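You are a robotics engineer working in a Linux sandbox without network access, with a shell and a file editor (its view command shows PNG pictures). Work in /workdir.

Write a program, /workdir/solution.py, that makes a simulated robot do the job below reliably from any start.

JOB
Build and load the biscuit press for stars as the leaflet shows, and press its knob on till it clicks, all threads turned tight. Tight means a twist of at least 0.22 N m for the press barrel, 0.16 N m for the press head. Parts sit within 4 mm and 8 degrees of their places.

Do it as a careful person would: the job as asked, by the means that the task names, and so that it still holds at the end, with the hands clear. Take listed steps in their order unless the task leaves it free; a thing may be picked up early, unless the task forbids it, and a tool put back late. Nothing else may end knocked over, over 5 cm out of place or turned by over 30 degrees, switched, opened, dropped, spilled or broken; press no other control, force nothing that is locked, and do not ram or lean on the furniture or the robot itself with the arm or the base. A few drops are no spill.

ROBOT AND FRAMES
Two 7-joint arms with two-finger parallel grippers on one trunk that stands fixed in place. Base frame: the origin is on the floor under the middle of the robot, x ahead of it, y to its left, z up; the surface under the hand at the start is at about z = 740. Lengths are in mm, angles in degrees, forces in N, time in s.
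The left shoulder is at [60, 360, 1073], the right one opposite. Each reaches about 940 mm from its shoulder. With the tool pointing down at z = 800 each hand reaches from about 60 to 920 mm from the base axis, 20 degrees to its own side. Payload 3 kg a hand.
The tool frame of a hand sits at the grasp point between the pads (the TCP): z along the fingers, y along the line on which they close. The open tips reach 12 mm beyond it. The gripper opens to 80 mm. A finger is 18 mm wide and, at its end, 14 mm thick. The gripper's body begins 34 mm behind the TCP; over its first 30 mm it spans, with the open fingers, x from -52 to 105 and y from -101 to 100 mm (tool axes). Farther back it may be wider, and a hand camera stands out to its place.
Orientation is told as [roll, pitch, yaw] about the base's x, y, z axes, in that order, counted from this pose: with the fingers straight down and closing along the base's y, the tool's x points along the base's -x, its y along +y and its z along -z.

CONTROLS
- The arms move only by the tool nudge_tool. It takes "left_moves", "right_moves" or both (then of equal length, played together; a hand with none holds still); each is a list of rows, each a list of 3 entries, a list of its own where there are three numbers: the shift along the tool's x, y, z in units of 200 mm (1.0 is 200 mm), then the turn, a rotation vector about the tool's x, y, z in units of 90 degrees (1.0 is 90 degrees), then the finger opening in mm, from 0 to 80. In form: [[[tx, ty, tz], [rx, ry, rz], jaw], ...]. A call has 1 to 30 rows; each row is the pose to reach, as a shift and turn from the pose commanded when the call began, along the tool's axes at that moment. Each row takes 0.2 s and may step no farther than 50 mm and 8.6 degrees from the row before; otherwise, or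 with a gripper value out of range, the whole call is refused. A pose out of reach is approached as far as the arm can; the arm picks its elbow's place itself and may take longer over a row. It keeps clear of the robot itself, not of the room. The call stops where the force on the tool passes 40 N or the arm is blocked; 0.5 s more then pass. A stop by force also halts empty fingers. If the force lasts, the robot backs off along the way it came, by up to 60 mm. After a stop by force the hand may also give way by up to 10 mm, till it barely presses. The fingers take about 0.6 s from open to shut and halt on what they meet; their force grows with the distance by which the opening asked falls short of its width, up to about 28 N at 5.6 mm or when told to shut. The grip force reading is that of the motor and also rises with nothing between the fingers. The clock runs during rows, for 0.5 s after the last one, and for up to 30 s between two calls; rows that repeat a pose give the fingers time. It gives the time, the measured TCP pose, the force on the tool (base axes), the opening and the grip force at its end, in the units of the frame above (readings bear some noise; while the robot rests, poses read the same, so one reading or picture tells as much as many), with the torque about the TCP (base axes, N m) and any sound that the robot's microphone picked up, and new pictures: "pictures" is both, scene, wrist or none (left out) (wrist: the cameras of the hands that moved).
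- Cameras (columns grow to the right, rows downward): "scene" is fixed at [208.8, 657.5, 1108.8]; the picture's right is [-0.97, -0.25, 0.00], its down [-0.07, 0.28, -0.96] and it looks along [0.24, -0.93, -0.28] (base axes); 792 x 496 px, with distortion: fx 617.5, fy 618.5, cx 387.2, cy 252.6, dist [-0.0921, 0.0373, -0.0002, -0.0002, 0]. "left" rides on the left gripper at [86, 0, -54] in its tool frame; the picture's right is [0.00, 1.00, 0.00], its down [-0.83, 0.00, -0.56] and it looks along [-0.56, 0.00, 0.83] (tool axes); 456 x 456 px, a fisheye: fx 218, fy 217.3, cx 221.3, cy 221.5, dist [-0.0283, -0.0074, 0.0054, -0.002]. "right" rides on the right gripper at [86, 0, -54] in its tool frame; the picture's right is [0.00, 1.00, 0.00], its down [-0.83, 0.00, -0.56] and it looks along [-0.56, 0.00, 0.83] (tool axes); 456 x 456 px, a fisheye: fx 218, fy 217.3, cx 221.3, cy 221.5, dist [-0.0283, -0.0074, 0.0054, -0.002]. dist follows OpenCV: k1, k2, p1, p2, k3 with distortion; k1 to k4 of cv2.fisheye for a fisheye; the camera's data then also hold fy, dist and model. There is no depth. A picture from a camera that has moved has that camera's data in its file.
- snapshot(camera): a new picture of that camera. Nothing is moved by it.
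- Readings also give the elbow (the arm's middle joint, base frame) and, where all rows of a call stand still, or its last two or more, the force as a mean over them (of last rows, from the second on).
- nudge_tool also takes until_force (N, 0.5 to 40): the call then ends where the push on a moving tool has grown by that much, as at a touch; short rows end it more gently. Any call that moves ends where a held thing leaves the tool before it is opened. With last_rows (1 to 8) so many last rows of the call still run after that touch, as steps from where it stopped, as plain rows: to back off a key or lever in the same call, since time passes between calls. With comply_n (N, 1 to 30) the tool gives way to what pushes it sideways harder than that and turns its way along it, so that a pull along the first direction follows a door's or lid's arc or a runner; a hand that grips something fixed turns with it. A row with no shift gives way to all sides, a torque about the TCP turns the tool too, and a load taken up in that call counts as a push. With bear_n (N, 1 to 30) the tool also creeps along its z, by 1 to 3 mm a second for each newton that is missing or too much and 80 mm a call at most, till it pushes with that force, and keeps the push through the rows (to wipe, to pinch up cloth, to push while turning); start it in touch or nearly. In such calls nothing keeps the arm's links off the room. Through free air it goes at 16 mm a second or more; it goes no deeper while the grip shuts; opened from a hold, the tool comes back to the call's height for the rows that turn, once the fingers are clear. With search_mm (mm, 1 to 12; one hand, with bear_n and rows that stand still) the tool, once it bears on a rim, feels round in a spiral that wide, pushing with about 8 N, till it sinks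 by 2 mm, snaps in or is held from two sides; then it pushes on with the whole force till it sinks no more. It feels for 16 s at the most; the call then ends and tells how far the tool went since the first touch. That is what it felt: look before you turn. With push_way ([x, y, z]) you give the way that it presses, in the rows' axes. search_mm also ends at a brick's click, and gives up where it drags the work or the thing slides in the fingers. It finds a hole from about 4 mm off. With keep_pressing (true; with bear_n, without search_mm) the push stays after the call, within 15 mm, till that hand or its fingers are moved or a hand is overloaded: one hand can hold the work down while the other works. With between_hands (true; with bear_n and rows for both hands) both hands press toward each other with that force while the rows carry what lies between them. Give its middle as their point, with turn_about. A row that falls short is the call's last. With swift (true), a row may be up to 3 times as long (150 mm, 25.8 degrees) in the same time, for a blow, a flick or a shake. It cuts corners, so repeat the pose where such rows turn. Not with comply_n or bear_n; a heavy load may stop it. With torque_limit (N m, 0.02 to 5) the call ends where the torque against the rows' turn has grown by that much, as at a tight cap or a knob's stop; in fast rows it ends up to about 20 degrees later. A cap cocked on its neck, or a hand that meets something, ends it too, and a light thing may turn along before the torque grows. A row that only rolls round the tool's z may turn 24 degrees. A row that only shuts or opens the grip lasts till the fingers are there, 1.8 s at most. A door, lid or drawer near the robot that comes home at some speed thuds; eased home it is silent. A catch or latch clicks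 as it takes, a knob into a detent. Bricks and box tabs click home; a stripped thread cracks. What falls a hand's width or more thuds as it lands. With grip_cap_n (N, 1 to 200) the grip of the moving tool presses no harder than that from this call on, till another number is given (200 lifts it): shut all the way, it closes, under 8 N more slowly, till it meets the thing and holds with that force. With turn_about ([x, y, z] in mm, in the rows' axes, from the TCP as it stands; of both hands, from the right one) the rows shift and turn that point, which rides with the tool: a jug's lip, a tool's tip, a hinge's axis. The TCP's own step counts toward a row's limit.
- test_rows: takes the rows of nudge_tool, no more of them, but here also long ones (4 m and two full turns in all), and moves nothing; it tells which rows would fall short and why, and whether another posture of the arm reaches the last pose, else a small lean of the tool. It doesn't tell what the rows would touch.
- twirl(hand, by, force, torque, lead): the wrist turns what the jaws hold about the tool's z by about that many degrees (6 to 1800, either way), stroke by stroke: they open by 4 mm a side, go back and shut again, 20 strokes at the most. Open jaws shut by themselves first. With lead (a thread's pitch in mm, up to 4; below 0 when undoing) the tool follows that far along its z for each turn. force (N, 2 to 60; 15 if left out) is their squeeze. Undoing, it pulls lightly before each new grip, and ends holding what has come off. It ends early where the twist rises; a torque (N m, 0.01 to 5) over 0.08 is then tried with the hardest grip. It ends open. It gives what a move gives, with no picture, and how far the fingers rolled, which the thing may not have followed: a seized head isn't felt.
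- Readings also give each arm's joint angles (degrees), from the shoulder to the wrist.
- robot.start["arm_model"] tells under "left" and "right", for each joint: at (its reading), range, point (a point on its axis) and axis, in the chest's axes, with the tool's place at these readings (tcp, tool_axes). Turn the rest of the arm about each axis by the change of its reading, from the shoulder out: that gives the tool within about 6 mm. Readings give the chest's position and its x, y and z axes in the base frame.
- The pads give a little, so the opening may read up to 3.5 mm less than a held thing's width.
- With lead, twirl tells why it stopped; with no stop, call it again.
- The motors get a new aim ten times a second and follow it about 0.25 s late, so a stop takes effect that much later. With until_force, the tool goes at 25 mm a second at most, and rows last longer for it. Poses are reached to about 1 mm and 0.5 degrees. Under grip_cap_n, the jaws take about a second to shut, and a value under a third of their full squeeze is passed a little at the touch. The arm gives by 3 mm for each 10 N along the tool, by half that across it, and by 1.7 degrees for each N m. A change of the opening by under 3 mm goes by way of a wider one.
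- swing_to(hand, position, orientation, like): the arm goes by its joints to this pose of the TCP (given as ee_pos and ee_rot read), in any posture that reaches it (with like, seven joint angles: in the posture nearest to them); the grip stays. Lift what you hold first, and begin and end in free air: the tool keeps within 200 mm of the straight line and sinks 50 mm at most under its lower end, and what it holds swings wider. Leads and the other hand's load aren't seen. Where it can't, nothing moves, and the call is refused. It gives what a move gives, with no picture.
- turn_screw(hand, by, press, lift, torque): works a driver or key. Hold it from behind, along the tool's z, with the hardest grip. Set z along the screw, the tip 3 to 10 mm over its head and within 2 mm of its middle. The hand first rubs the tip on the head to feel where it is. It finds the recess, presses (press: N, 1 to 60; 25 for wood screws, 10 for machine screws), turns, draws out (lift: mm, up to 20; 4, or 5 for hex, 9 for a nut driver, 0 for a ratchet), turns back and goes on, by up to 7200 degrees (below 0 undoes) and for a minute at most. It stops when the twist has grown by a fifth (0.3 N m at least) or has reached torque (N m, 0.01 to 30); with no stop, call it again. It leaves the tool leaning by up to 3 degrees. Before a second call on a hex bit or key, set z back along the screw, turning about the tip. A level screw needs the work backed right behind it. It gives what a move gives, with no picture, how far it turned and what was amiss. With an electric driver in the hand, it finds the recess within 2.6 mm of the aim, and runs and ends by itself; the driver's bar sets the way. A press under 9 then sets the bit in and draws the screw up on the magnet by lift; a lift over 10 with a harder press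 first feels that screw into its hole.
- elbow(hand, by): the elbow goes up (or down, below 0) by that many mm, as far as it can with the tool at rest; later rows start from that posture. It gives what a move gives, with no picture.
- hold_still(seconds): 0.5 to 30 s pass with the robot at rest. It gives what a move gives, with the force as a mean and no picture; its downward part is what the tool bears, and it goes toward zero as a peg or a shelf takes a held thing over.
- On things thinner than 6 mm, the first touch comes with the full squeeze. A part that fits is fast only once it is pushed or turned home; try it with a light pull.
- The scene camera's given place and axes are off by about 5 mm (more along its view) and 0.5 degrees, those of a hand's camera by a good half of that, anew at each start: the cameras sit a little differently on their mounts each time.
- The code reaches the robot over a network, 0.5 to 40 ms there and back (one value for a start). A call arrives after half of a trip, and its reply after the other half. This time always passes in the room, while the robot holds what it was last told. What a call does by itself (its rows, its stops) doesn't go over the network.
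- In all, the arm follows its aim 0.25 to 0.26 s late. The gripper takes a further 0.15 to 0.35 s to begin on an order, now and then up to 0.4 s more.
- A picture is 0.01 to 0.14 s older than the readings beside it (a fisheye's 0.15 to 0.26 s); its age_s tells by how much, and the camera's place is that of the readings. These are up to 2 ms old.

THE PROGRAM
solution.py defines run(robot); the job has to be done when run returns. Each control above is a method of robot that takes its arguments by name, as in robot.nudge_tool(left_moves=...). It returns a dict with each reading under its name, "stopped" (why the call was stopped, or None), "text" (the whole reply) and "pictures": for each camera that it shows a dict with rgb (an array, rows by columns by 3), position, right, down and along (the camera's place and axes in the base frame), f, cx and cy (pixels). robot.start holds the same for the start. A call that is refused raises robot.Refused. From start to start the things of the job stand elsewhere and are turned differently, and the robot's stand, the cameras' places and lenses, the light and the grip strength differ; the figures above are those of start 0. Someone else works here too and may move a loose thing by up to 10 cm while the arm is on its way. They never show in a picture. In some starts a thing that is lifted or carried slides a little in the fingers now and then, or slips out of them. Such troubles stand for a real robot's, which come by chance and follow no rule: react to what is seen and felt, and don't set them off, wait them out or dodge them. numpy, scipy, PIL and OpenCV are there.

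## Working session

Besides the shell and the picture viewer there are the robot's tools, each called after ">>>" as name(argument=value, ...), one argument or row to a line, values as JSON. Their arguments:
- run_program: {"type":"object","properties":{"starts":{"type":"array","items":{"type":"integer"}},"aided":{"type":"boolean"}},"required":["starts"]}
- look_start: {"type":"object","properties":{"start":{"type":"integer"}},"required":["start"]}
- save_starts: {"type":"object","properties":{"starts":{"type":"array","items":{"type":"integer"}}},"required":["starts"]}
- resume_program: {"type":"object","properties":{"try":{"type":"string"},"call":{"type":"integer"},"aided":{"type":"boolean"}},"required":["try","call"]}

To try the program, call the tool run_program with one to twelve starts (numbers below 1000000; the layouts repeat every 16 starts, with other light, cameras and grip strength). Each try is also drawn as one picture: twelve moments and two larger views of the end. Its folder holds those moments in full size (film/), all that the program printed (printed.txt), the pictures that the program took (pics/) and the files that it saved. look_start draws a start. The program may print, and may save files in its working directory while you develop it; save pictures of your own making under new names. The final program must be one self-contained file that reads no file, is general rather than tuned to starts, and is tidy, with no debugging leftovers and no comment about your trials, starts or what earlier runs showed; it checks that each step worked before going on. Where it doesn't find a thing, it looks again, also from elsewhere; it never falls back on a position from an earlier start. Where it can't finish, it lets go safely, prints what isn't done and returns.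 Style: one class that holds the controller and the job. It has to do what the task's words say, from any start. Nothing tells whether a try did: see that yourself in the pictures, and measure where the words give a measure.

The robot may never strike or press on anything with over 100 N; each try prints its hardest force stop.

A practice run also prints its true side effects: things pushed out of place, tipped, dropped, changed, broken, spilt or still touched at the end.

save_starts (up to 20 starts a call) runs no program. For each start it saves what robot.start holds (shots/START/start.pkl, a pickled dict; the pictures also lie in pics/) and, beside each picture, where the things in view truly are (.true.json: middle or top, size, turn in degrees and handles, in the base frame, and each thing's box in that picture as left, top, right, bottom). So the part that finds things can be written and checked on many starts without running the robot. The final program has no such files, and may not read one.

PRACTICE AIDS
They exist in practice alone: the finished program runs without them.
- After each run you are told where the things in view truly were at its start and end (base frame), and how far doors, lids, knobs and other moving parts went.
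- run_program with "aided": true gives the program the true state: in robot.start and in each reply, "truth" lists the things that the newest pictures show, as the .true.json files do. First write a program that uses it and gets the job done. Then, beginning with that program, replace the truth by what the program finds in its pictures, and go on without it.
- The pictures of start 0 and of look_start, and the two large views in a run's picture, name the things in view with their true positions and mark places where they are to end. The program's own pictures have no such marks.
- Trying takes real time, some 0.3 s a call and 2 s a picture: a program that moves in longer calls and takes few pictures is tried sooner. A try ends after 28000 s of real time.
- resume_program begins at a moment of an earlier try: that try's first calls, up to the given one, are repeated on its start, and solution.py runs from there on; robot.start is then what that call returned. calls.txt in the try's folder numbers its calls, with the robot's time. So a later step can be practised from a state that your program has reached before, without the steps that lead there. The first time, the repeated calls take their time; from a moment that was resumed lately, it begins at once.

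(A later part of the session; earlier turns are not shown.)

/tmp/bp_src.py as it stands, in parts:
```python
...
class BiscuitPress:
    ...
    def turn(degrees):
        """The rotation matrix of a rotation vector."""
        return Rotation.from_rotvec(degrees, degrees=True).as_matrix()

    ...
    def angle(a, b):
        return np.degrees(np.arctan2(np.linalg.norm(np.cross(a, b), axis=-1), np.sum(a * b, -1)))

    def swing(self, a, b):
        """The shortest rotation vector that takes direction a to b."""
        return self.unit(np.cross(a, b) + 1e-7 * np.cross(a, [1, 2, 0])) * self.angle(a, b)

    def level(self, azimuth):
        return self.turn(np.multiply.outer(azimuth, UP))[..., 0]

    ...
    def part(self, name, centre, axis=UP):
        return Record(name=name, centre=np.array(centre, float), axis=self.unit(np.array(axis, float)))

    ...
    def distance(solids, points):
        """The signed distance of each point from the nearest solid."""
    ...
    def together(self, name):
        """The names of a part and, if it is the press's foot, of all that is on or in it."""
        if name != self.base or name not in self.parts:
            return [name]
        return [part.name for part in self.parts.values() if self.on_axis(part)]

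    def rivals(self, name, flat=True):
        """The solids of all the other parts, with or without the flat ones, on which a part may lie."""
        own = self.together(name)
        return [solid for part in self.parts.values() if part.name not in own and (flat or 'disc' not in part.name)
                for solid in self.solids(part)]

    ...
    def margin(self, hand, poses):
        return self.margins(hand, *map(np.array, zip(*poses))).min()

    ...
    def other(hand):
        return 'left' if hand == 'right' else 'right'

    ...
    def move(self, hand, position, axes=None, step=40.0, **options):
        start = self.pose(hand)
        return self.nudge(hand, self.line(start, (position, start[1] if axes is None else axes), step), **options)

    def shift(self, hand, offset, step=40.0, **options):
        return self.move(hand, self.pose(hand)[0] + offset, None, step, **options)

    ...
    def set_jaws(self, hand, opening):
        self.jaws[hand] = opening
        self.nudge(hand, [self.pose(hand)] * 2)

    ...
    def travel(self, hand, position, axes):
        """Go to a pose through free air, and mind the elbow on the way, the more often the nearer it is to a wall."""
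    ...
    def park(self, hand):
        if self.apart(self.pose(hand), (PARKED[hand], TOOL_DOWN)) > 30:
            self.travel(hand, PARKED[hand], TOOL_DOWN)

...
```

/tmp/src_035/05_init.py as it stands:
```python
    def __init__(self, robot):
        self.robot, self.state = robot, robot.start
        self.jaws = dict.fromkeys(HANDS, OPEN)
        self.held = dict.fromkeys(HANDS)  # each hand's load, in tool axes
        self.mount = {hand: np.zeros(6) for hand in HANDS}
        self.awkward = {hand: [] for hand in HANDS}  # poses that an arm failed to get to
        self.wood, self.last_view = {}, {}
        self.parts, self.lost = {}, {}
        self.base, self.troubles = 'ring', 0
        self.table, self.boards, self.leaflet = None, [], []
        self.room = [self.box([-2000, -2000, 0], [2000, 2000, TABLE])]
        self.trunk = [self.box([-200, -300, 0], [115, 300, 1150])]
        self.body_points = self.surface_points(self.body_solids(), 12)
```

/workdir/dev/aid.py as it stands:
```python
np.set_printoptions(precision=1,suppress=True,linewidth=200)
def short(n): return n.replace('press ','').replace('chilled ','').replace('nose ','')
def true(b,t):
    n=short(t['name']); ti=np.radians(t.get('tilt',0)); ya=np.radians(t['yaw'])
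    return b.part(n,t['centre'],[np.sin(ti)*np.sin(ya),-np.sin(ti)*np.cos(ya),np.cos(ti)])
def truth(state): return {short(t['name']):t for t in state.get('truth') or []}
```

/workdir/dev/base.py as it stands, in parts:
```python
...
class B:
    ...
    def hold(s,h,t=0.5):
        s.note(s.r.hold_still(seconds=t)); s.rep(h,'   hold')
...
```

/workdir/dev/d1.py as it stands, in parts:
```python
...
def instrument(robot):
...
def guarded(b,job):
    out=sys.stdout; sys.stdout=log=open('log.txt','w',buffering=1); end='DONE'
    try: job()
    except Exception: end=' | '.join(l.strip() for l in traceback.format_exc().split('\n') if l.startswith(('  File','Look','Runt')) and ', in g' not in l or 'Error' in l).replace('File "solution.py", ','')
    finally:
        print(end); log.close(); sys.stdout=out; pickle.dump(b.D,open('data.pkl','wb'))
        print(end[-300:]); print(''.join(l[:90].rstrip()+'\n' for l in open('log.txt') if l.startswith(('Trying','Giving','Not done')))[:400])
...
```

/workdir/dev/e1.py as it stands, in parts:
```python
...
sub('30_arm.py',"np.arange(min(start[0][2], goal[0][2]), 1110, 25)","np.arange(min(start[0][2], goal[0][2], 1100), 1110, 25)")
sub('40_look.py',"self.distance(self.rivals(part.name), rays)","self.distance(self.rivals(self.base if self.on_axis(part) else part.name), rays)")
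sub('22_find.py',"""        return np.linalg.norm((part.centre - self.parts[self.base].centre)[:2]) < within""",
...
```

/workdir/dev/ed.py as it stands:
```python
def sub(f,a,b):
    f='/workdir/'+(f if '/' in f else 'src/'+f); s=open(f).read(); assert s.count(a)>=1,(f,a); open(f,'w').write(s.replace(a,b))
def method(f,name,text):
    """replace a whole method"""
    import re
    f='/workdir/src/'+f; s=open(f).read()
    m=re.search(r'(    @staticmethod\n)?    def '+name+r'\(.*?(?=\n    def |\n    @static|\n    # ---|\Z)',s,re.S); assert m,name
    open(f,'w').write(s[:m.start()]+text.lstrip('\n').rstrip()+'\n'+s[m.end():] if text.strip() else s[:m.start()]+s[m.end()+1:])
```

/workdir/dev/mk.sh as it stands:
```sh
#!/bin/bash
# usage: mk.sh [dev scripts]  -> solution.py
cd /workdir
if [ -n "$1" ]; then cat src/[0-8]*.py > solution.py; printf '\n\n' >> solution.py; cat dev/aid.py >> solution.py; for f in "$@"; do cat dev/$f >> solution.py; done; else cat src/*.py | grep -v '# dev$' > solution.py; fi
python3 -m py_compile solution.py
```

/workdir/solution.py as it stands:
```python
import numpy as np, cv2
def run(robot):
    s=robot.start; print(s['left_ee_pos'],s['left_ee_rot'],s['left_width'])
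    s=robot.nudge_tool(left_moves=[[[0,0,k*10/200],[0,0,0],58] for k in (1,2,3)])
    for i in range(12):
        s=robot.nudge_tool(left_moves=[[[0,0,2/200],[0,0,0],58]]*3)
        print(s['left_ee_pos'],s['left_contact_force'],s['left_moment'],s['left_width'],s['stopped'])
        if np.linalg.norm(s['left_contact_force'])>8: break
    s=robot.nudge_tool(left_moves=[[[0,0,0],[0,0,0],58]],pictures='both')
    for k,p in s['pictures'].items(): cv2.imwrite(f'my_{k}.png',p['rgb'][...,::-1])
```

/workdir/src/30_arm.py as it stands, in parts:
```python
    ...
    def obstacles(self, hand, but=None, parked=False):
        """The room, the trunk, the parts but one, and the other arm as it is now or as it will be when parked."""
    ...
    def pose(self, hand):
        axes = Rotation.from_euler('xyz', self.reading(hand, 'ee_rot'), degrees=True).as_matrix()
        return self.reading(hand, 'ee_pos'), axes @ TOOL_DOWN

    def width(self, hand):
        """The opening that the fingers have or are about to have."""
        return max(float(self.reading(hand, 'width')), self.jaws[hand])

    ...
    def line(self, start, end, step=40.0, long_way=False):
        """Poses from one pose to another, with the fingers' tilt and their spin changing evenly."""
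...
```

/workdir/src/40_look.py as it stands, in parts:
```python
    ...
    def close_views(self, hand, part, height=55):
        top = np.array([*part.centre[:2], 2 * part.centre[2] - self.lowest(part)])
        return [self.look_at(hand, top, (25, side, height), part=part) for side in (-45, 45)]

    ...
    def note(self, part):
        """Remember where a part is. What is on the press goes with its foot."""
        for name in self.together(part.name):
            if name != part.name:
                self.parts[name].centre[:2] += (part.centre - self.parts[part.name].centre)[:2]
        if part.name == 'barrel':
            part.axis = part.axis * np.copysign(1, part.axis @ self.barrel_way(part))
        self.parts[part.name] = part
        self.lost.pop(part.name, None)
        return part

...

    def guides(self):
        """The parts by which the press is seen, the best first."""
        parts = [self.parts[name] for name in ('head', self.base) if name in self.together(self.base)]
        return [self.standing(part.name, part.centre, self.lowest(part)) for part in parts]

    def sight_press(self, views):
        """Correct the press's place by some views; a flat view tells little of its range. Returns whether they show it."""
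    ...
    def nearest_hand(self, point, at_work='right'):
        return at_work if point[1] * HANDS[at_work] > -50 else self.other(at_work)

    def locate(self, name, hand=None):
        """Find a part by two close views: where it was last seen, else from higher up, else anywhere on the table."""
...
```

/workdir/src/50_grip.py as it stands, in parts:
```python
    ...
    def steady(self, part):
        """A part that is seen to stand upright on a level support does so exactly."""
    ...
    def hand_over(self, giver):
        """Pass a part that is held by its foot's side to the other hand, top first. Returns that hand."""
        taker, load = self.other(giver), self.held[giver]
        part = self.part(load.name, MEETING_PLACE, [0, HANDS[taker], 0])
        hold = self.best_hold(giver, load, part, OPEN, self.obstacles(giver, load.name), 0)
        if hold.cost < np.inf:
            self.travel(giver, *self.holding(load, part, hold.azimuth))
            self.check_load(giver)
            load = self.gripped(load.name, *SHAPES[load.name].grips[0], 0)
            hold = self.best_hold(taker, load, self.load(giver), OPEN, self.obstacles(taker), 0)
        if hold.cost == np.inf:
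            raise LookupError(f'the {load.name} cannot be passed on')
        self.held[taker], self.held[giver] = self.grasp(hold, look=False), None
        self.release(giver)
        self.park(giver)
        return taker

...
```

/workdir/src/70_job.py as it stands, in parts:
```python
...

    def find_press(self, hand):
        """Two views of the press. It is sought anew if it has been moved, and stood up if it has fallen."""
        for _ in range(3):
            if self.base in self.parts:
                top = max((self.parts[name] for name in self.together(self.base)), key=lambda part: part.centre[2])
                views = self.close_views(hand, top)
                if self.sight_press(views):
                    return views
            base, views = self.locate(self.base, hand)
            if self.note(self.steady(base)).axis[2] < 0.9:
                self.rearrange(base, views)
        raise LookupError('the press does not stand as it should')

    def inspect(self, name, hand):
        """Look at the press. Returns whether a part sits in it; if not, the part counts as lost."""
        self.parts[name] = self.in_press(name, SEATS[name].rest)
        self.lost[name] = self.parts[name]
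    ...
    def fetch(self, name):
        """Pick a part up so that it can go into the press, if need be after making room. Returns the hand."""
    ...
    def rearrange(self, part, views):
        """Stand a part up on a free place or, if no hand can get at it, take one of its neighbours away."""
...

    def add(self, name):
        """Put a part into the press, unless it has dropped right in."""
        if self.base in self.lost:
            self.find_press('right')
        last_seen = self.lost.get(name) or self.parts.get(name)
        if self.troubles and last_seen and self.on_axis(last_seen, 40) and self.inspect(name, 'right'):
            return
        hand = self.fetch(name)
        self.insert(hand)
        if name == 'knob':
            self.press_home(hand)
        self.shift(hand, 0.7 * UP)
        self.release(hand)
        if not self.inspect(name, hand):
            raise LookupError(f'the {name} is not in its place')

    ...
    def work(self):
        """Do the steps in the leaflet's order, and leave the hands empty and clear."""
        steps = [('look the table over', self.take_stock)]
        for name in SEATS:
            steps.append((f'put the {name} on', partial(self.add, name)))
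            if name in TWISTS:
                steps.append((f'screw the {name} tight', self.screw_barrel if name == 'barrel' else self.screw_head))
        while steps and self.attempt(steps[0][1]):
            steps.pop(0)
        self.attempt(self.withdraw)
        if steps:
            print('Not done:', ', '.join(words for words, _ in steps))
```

```bash
cd /workdir/dev; cat > /tmp/e.py <<'E'
from ed import *
sub('05_init.py',"""        self.base, self.troubles = 'ring', 0
""","""        self.base, self.added = 'ring', []  # the press's foot, and what has been put on it
        self.troubles, self.upset = 0, False
""")
sub('40_look.py','''        for name in self.together(part.name):
            if name != part.name:
                self.parts[name].centre[:2] += (part.centre - self.parts[part.name].centre)[:2]
''','''        fallen = part.name == self.base and part.axis[2] < 0.9
        self.upset |= fallen
        for name in set(self.together(part.name)) - {part.name}:
            if fallen:
                del self.parts[name]
            else:
                self.parts[name].centre[:2] += (part.centre - self.parts[part.name].centre)[:2]
''')
sub('40_look.py','"""Remember where a part is. What is on the press goes with its foot."""','"""Remember where a part is. What is on the press goes with its foot, unless that has fallen over."""')
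sub('40_look.py','''    def guides(self):''','''    def press_stands(self):
        return self.base in self.parts and self.base not in self.lost and self.parts[self.base].axis[2] >= 0.9

    def guides(self):''')
sub('50_grip.py','''            if hold.cost == np.inf:
                break
            self.travel(hand, *self.vantage''','''            if hold.cost == np.inf or not self.press_stands():
                break
            self.travel(hand, *self.vantage''')
method('70_job.py','find_press','''
    def find_press(self, hand):
        """Two views of the press. It is sought anew if it has been moved, and stood up if it has fallen."""
        for _ in range(3):
            if self.press_stands():
                top = max((self.parts[name] for name in self.together(self.base)), key=lambda part: part.centre[2])
                views = self.close_views(hand, top)
                if self.sight_press(views):
                    return views
            base, views = self.locate(self.base, hand)
            self.note(self.steady(base))
            if not self.press_stands():
                self.rearrange(base, views)
                raise LookupError('the press had fallen over')
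        raise LookupError('the press cannot be made out')
''')
sub('70_job.py','''    def add(self, name):
        """Put a part into the press, unless it has dropped right in."""
        if self.base in self.lost:
            self.find_press('right')
''','''    def build_up(self, name):
        """Add a part, and before it whatever has slid out of the press if that has fallen over."""
        if not self.press_stands():
            self.find_press('right')
        while self.upset and len(self.added) > 2 and not self.inspect(self.added[-1], 'right'):
            self.added.pop()
        self.upset = False
        while name not in self.added:
            following = list(SEATS)[len(self.added)]
            self.add(following)
            self.added.append(following)

    def add(self, name):
        """Put a part into the press, unless it has dropped right in."""
''')
sub('70_job.py',"partial(self.add, name)","partial(self.build_up, name)")
E
PYTHONPATH=. python3 /tmp/e.py; cat > d5.py <<'E'
CAP=2400
def run(robot):
    """practice only: topple the press on purpose, and drop a part or two"""
    b=instrument(robot); rng=np.random.default_rng(int(abs(sum(robot.start['left_ee_pos'])*1000+sum(robot.start['left_contact_force'])*100)))
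    todo={['pink dough','piston','head','knob'][rng.integers(4)]}; fetch=b.fetch
    def toppling(name):
        if name in todo:
            todo.clear(); c=b.parts['body'].centre.copy(); h=b.nearest_hand(c); b.park(b.other(h)); b.set_jaws(h,SHUT)
            sol=b.rivals('body')+b.room[1:]
            az=max(range(0,360,20),key=lambda a:min(b.distance(sol,np.array([*(c+k*b.level(a))[:2],748]))-(c+k*b.level(a))[0]*0.1 for k in (60,110,160)))
            d=b.level(az); p=np.array([c[0],c[1],852])-d*50; ax=b.aim(az,0) if b.margin(h,[(p,b.aim(az,0))])>10 else b.aim(az+180,0)
            ax=max((b.aim(az+k,30*s) for k,s in ((0,1),(180,-1))),key=lambda a:b.margin(h,[(p,a)]))
            b.travel(h,p-d*40+40*UP,ax); b.move(h,p-d*40); b.move(h,p+d*75,None,15); b.shift(h,120*UP); print('   TOPPLED before',name,az)
            raise LookupError('the press was pushed')
        return fetch(name)
    b.fetch=toppling
    guarded(b,b.work)
E
./mk.sh d1.py d5.py
```

```text
(no output)
```

>>> run_program(
  starts=[192,195,199,203],
  aided=true,
)

```text
start 192: the program ran to its end; ended at 1164 s after 625 calls; force stops 0; side effects: none; picture: runs/040_start192/film.png
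truly, at the start (base frame, mm): nose ring middle [560.0, -15.0, 752.0], turned -135.0 degrees; star disc middle [389.0, 113.0, 761.0], turned 89.0 degrees; chilled green dough middle [353.0, -66.0, 760.0], turned -157.0 degrees; chilled pink dough middle [566.0, -98.0, 760.0], turned 84.0 degrees; press piston middle [427.0, -403.0, 798.0], turned -54.0 degrees; press barrel middle [628.0, -392.0, 795.0], turned -143.0 degrees; press head middle [441.0, -196.0, 753.0], turned -172.0 degrees; press knob middle [601.0, -174.0, 755.0], turned -96.0 degrees; cross disc middle [479.0, 112.0, 761.0], turned 89.0 degrees; bar disc middle [569.0, 111.0, 761.0], turned 89.0 degrees; disc board middle [480.0, 154.0, 749.0], turned -91.0 degrees; parts board middle [480.0, -335.0, 745.0], turned -90.0 degrees; press leaflet middle [775.0, -92.0, 873.0], turned -91.0 degrees
truly, at the end (base frame, mm): nose ring middle [518.0, -22.0, 752.0], turned -49.0 degrees; chilled green dough middle [517.0, -22.0, 774.0], turned -145.0 degrees; chilled pink dough middle [518.0, -23.0, 814.0], turned 170.0 degrees; press piston middle [519.0, -21.0, 882.0], turned 14.0 degrees; press barrel middle [518.0, -22.0, 809.0], turned -32.0 degrees; press head middle [518.0, -22.0, 865.0], turned 110.0 degrees; press knob middle [519.0, -21.0, 934.0], turned 95.0 degrees; parts board middle [480.0, -335.0, 745.0], turned -90.0 degrees; press leaflet middle [775.0, -92.0, 873.0], turned -91.0 degrees
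DONE
Trying again: the press was pushed
Trying again: the knob cannot be lined up with the press
Trying again: the fingers met something on the way to the body
Trying again: the press had fallen over

start 195: the program ran to its end; ended at 1126 s after 624 calls; force stops 0; side effects: none; picture: runs/040_start195/film.png
truly, at the start (base frame, mm): nose ring middle [578.0, -29.0, 752.0], turned -163.0 degrees; star disc middle [391.0, 208.0, 761.0], turned 89.0 degrees; chilled green dough middle [536.0, 94.0, 760.0], turned 37.0 degrees; chilled pink dough middle [564.0, 390.0, 760.0], turned 98.0 degrees; press piston middle [417.0, -109.0, 788.0], turned 29.0 degrees; press barrel middle [598.0, -275.0, 805.0], turned 11.0 degrees; press head middle [449.0, -222.0, 763.0], turned 142.0 degrees; press knob middle [587.0, -76.0, 761.0], turned -167.0 degrees; bar disc middle [571.0, 204.0, 761.0], turned 89.0 degrees; cross disc middle [481.0, 206.0, 761.0], turned 89.0 degrees; press leaflet middle [767.0, 112.0, 873.0], turned -83.0 degrees; parts board middle [488.0, -238.0, 745.0], turned -87.0 degrees; disc board middle [481.0, 248.0, 749.0], turned -91.0 degrees
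truly, at the end (base frame, mm): nose ring middle [599.0, 22.0, 752.0], turned -95.0 degrees; chilled green dough middle [599.0, 22.0, 774.0], turned -13.0 degrees; chilled pink dough middle [599.0, 21.0, 814.0], turned -1.0 degrees; press piston middle [598.0, 22.0, 882.0], turned 28.0 degrees; press barrel middle [599.0, 22.0, 809.0], turned -129.0 degrees; press head middle [599.0, 22.0, 865.0], turned 92.0 degrees; press knob middle [598.0, 22.0, 934.0], turned -151.0 degrees; parts board middle [488.0, -238.0, 745.0], turned -87.0 degrees; disc board middle [481.0, 248.0, 749.0], turned -91.0 degrees; cross disc middle [481.0, 206.0, 761.0], turned 89.0 degrees
DONE
Trying again: the star disc slipped out of the fingers
Trying again: the barrel slipped out of the fingers
Trying again: the right arm fell short

start 199: the program ran to its end; ended at 1406 s after 727 calls; force stops 0; side effects: none; picture: runs/040_start199/film.png
truly, at the start (base frame, mm): nose ring middle [590.0, -121.0, 752.0], turned -134.0 degrees; star disc middle [453.0, 60.0, 761.0], turned 90.0 degrees; chilled green dough middle [588.0, -15.0, 760.0], turned -137.0 degrees; chilled pink dough middle [396.0, -89.0, 760.0], turned 141.0 degrees; press piston middle [467.0, -479.0, 798.0], turned -116.0 degrees; press barrel middle [415.0, -230.0, 795.0], turned 51.0 degrees; press head middle [523.0, -316.0, 763.0], turned -65.0 degrees; press knob middle [615.0, -516.0, 756.0], turned -21.0 degrees; cross disc middle [543.0, 60.0, 761.0], turned 90.0 degrees; parts board middle [526.0, -378.0, 745.0], turned -96.0 degrees; disc board middle [543.0, 102.0, 749.0], turned -90.0 degrees; bar disc middle [633.0, 60.0, 761.0], turned 90.0 degrees; press leaflet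 middle [830.0, -183.0, 873.0], turned -99.0 degrees
truly, at the end (base frame, mm): nose ring middle [461.0, -80.0, 752.0], turned -176.0 degrees; star disc middle [460.0, -80.0, 751.0], turned 27.0 degrees; chilled green dough middle [460.0, -81.0, 774.0], turned 159.0 degrees; chilled pink dough middle [461.0, -81.0, 814.0], turned 115.0 degrees; press piston middle [460.0, -80.0, 882.0], turned -67.0 degrees; press barrel middle [461.0, -80.0, 809.0], turned 2.0 degrees; press head middle [461.0, -80.0, 865.0], turned -39.0 degrees; press knob middle [460.0, -80.0, 934.0], turned -90.0 degrees; parts board middle [526.0, -378.0, 745.0], turned -96.0 degrees; press leaflet middle [830.0, -183.0, 873.0], turned -99.0 degrees; folded blue t-shirt middle [692.0, 621.0, 771.0], turned -89.0 degrees; folded navy t-shirt middle [695.0, 625.0, 750.0], turned -91.0 degrees
DONE
Trying again: the fingers met something on the way to the body
Trying again: the press was pushed
Trying again: the head cannot be lined up with the press
Trying again: the press had fallen over
Trying again: the right arm has no clear way
Trying again: the right arm has no clear way
Trying again: the right arm has no clear way
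Trying again: the knob is no longer where it was

start 203: the program ran to its end; ended at 1136 s after 599 calls; force stops 0; side effects: none; picture: runs/040_start203/film.png
truly, at the start (base frame, mm): nose ring middle [625.0, 45.0, 752.0], turned 113.0 degrees; star disc middle [540.0, 163.0, 761.0], turned 90.0 degrees; chilled green dough middle [768.0, 69.0, 760.0], turned -109.0 degrees; chilled pink dough middle [470.0, 178.0, 765.0], turned 64.0 degrees; press piston middle [510.0, -152.0, 788.0], turned 175.0 degrees; press barrel middle [779.0, -353.0, 795.0], turned -135.0 degrees; press head middle [697.0, -226.0, 763.0], turned -166.0 degrees; press knob middle [476.0, -363.0, 755.0], turned -24.0 degrees; cross disc middle [630.0, 163.0, 761.0], turned 90.0 degrees; disc board middle [630.0, 205.0, 749.0], turned -90.0 degrees; parts board middle [630.0, -285.0, 745.0], turned -90.0 degrees; bar disc middle [720.0, 163.0, 761.0], turned 90.0 degrees
truly, at the end (base frame, mm): nose ring middle [626.0, 45.0, 752.0], turned -177.0 degrees; chilled green dough middle [628.0, 44.0, 774.0], turned -111.0 degrees; chilled pink dough middle [627.0, 45.0, 814.0], turned 93.0 degrees; press piston middle [627.0, 45.0, 882.0], turned 152.0 degrees; press barrel middle [626.0, 45.0, 809.0], turned 104.0 degrees; press head middle [626.0, 45.0, 865.0], turned 14.0 degrees; press knob middle [627.0, 45.0, 934.0], turned 56.0 degrees; parts board middle [630.0, -285.0, 745.0], turned -90.0 degrees
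DONE
Trying again: the barrel slipped out of the fingers
Trying again: the barrel slipped out of the fingers
Trying again: the right arm has no clear way
Trying again: the right arm fell short
```

```bash
cd /workdir/runs; grep -B7 -A2 "^Trying" 040_start199/log.txt | grep -v "stroke" | cut -c1-190 | head -90; echo ==203; grep -B6 -A1 "^Trying.*\(clear\|short\)" 040_start203/log.txt | cut -c1-200
```

```text
 197   354   workplace [ 590.7 -121.4  802. ]
       slid [ 4.3  0.7 13.2] 0.33
 201   364   check_load load [ 0.9 -1.4  2.2] t0/0
   !! 210 met left 7 before [ 589.9 -110.3  825.7] [-0.6, 2.2, 0.3] [-0.13, -0.07, 0.05] stopped in row 10 (left hand): the force on the tool changed by as much as was asked (hand
Trying again: the fingers met something on the way to the body
 213   386 set_down 
       slid [-2.6 -0.5  2.7] 0.34
--
 365   665   lower foot 128.1 aim err [ 0.1 -0. ] F[ 0.3 -0.2 -0.9] M[ 2. -3.  0.]
 367   672   lower foot 93.3 aim err [0.1 0.4] F[-0.1 -0.4 -0.3] M[2. 0. 0.]
       sight body [ 0.1  0.3 -0. ] 0.44
       inside 0.91 True
 376   683   inspect piston True press [0.4 0.3 0. ] t0/0 truth ([499.0, -61.0, 882.0], 0)
 376   683 add HEAD
   TOPPLED before head 220
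Trying again: the press was pushed
 383   694 add HEAD
 387   700   locate head [ 524.6 -315.9  762.7] m0.69 [ 1.6  0.1 -0.3] t1/0
 387   700   plan_pick right c68 az190 slant45 w80
 396   732   grasp right c68 az190 slant45 w80 w56.4
       slid [-0.5  0.1  0.2] 0.68
 399   738   check_load load [ 1.2  1.  -0.9] t0/0
       sight body [ 1.9 -0.5 -0. ] 0.09
 407   753   locate body [ 440.7 -129.8  767. ] m0.46 [ 0.3  0.1 -1.1] t91/92
Trying again: the head cannot be lined up with the press
 407   753 set_down 
       slid [-3.7  1.5  3.7] 0.6
--
 419   779   locate body [ 440.7 -129.9  766.5] m0.46 [ 0.1  0.  -0.3] t93/92
 419   779 rearrange 
 419   779   plan_pick right c50 az230 slant60 w72
 432   809   grasp right c50 az230 slant60 w72 w49.0
 433   810 set_down 
       slid [-0.4 -0.1 -0.8] 0.5
 437   819   check_load load [-0.4  0.7 -0.7] t0/0
Trying again: the press had fallen over
       sight body [ 0.6 -0.9  0. ] 0.54
       inside 0.00 False
--
       sight body [ 0.3 -0.2  0. ] 0.5
       inside 0.01 False
 460   854   inspect piston False press [-0.1  0.5  0. ] t0/0 truth ([328.0, -229.0, 745.0], 112)
 480   892 survey 
 503   939   locate piston [ 328.8 -228.6  745.2] m0.25 [0.8 0.4 0.2] t113/112
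 503   939   plan_pick right c158 az30 slant-75 w64
 511   967   grasp right c158 az30 slant-75 w64 w41.0
Trying again: the right arm has no clear way
Trying again: the right arm has no clear way
Trying again: the right arm has no clear way
 515   982 set_down 
       slid [-3.8  0.8  0.9] 0.23
--
 674  1303   tighten turned 724
       sight head [-0.1  1.3 -0. ] 0.55
       on top [0.1 0.3] -0.1 2 0.55
 686  1324 add KNOB
 691  1331   locate knob [ 616.2 -515.5  756.9] m0.31 [1.2 0.5 0.9] t74/70
 691  1331   plan_pick right c50 az260 slant60 w58
Trying again: the knob is no longer where it was
 696  1347 add KNOB
 701  1356   locate knob [ 615.9 -515.7  757. ] m0.35 [0.9 0.3 1. ] t70/70
==203
Trying again: the barrel slipped out of the fingers
 135   262 add BARREL
 144   280   locate barrel [ 879.6 -554.2  765.7] m0.61 [-0.4 -1.2  0.7] t91/90
 144   280   plan_pick none
 144   280 rearrange 
 144   280   plan_pick right c259 az300 slant120 w72
Trying again: the right arm has no clear way
 145   289 add BARREL
--
       sight body [-0.3 -0.2 -0. ] 0.49
       inside 0.91 True
 416   796   inspect piston True press [ 0.1 -1.1  0. ] t0/0 truth ([626.0, 45.0, 882.0], 0)
 416   796 add HEAD
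   !! 418 short right 26 24 [694.7  94.5 916.9] [-0.6, 6.5, 36.6] [32.0, 71.4, 14.1, 26.0, -13.9, 89.9, 1.6] None
   !! 419 short right 26 23 [693.9  93.6 916.8] [-0.6, 6.8, 36.6] [31.9, 69.9, 13.4, 28.7, -13.0, 88.9, 1.6] None
Trying again: the right arm fell short
   !! 421 short right 43 0 [693.1  94.  924.4] [-0.6, 6.7, 36.6] [32.7, 72.3, 13.1, 23.1, -12.9, 91.9, 1.2] None
```

```bash
cd /workdir/dev; cat > /tmp/e.py <<'E'
from ed import *
method('30_arm.py','route','''
    def route(self, hand, goal):
        """Poses that lead to a goal by the lowest way that is clear of everything and easy on the wrist."""
        start, load = self.pose(hand), self.held[hand]
        clearance = partial(self.clearance, hand, width=self.width(hand), solids=self.obstacles(hand), load=load)
        enough_gap = 30 if load else 20
        enough_margin = 30 if self.angle(start[1][:, 2], goal[1][:, 2]) > 40 else 5
        ways = []
        for height in np.arange(min(start[0][2], goal[0][2], 1100), 1110, 25):
            rise, fall = ((np.maximum(place, [-np.inf, -np.inf, height]), axes) for place, axes in (start, goal))
            via = (rise[0] + fall[0]) / 2, self.turn(self.swing(start[1][:, 2], -UP)) @ start[1]
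            across = [first + self.line(then, fall, long_way=long_way)
                      for first, then in (([], rise), (self.line(rise, via), via)) for long_way in (False, True)]
            across = max(across, key=lambda poses: min(self.margin(hand, poses), 30) - 0.2 * len(poses))
            lack = max(enough_margin - self.margin(hand, across), 0)
            lack += 3 * max(enough_gap - clearance(across[:-1] or across), 0)
            ways.append((lack, self.line(start, rise, 30) + across + self.line(fall, goal, 30)))
            if not lack:
                break
        least = min(clearance([start]), max(clearance([goal]), 0), 4) - 2
        for _, poses in sorted(ways, key=lambda way: way[0]):
            if clearance(poses) >= least:
                return poses
        self.awkward[hand].append(goal)
        raise LookupError(f'the {hand} arm has no clear way')
''')
E
PYTHONPATH=. python3 /tmp/e.py; ./mk.sh; cd ..; awk 'length>120{print FILENAME":"FNR": "length}' src/*.py | grep -v xxx | wc -l; grep -nE '^.{121,}$' src/*.py | grep -v '# dev$'; for m in $(grep -oP '(?<=def )\w+' solution.py); do c=$(grep -cw "$m" solution.py); [ $c -lt 2 ] && echo unused $m; done; for m in $(grep -oP '^[A-Z_, ]+(?= =)' solution.py | tr ',' ' '); do c=$(grep -cw "$m" solution.py); [ $c -lt 2 ] && echo unused $m; done; python3 -m pyflakes solution.py; python3 -m pycodestyle --max-line-length=120 solution.py | head; grep -n "support" solution.py
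```

```text
17
src/20_vis.py:136:        stiff = np.r_[np.tile(np.r_[np.ones(3) * play, np.ones(3) * lean], len(parts)), np.tile([3] * 3 + [0.4] * 3, 2)] ** -2.0
src/20_vis.py:143:                row[:, 6 * index + 3:6 * index + 6] = np.radians(np.cross(edge.points - part.centre, edge.normals)) @ frame
src/20_vis.py:157:                step = np.linalg.solve((rows.T * trust) @ rows + np.diag(stiff), (rows.T * trust) @ shifts - stiff * gone)
src/22_find.py:43:            self.leaflet = [self.box([-2, -side, 0], [12, side, LEAFLET.length], frame @ self.turn([0, LEAFLET.lean, 0]), foot),
src/22_find.py:89:            for azimuth in range(0, 180 if self.two_ended(name) and tilt == 90 else 360, 15 if self.length(name) > 50 else 45):
src/30_arm.py:61:        balls = [(centre, np.eye(3), np.full(3, radius), radius) for centre, radius in zip(*self.limbs(hand, position, axes))]
src/30_arm.py:95:        return all(self.clearance(hand, [pose], width, solids, self.held[hand]) > 20 for width in {self.width(hand), 60})
src/30_arm.py:128:        count = 1 + int(max(np.linalg.norm(end[0] - start[0]) / step, (abs(spin) + np.linalg.norm(tilts[1] - tilts[0])) / 8))
src/40_look.py:83:        """Correct the press's place by some views; a flat view tells little of its range. Returns whether they show it."""
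src/50_grip.py:45:                   for (rank, grip), slant, hand, end in product(enumerate(shape.grips), range(-165, 181, 15), HANDS, ends)
src/50_grip.py:51:            holds = [self.best_hold(hand, load, end, min(self.grip_width(load) + room, OPEN), solids) for room in (22, 12)]
src/50_grip.py:220:                self.settle(hand, *self.holding(self.held[hand], self.standing(name, place, landed + 2), hold.azimuth), 0.3)
src/50_grip.py:251:            self.travel(hand, *self.vantage(hand, *self.holding(hold.load, self.in_press(name, seat.mouth + 28), hold.azimuth)))
src/60_screw.py:33:                low, high = self.sweep(self.turning_grip('head'), self.standing('head', place, TABLE + 112), solids + arm)
src/60_screw.py:76:        way = [self.holding(load, part, between) for between in np.linspace(start, azimuth, int(abs(azimuth - start) / 7) + 2)]
src/70_job.py:24:        if self.shows_inside(name, views) if SEATS[name].inner else self.height_on_top(name, views) < SEATS[name].rest + 3:
unused __init__
unused run
336:                part.support = np.sum((weights * np.exp(-((shifts - rows @ step) / 0.8) ** 2))[mine])
337:                part.match = part.support / (mine.sum() + 10)
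1051:        """A part that is seen to stand upright on a level support does so exactly."""
1053:        supports = [self.ground(part.centre)] + [DISC_RACK] * ('disc' in part.name)
1054:        level = min(supports, key=lambda height: abs(height - foot))
python3.13: No module named pyflakes
python3.13: No module named pycodestyle
```

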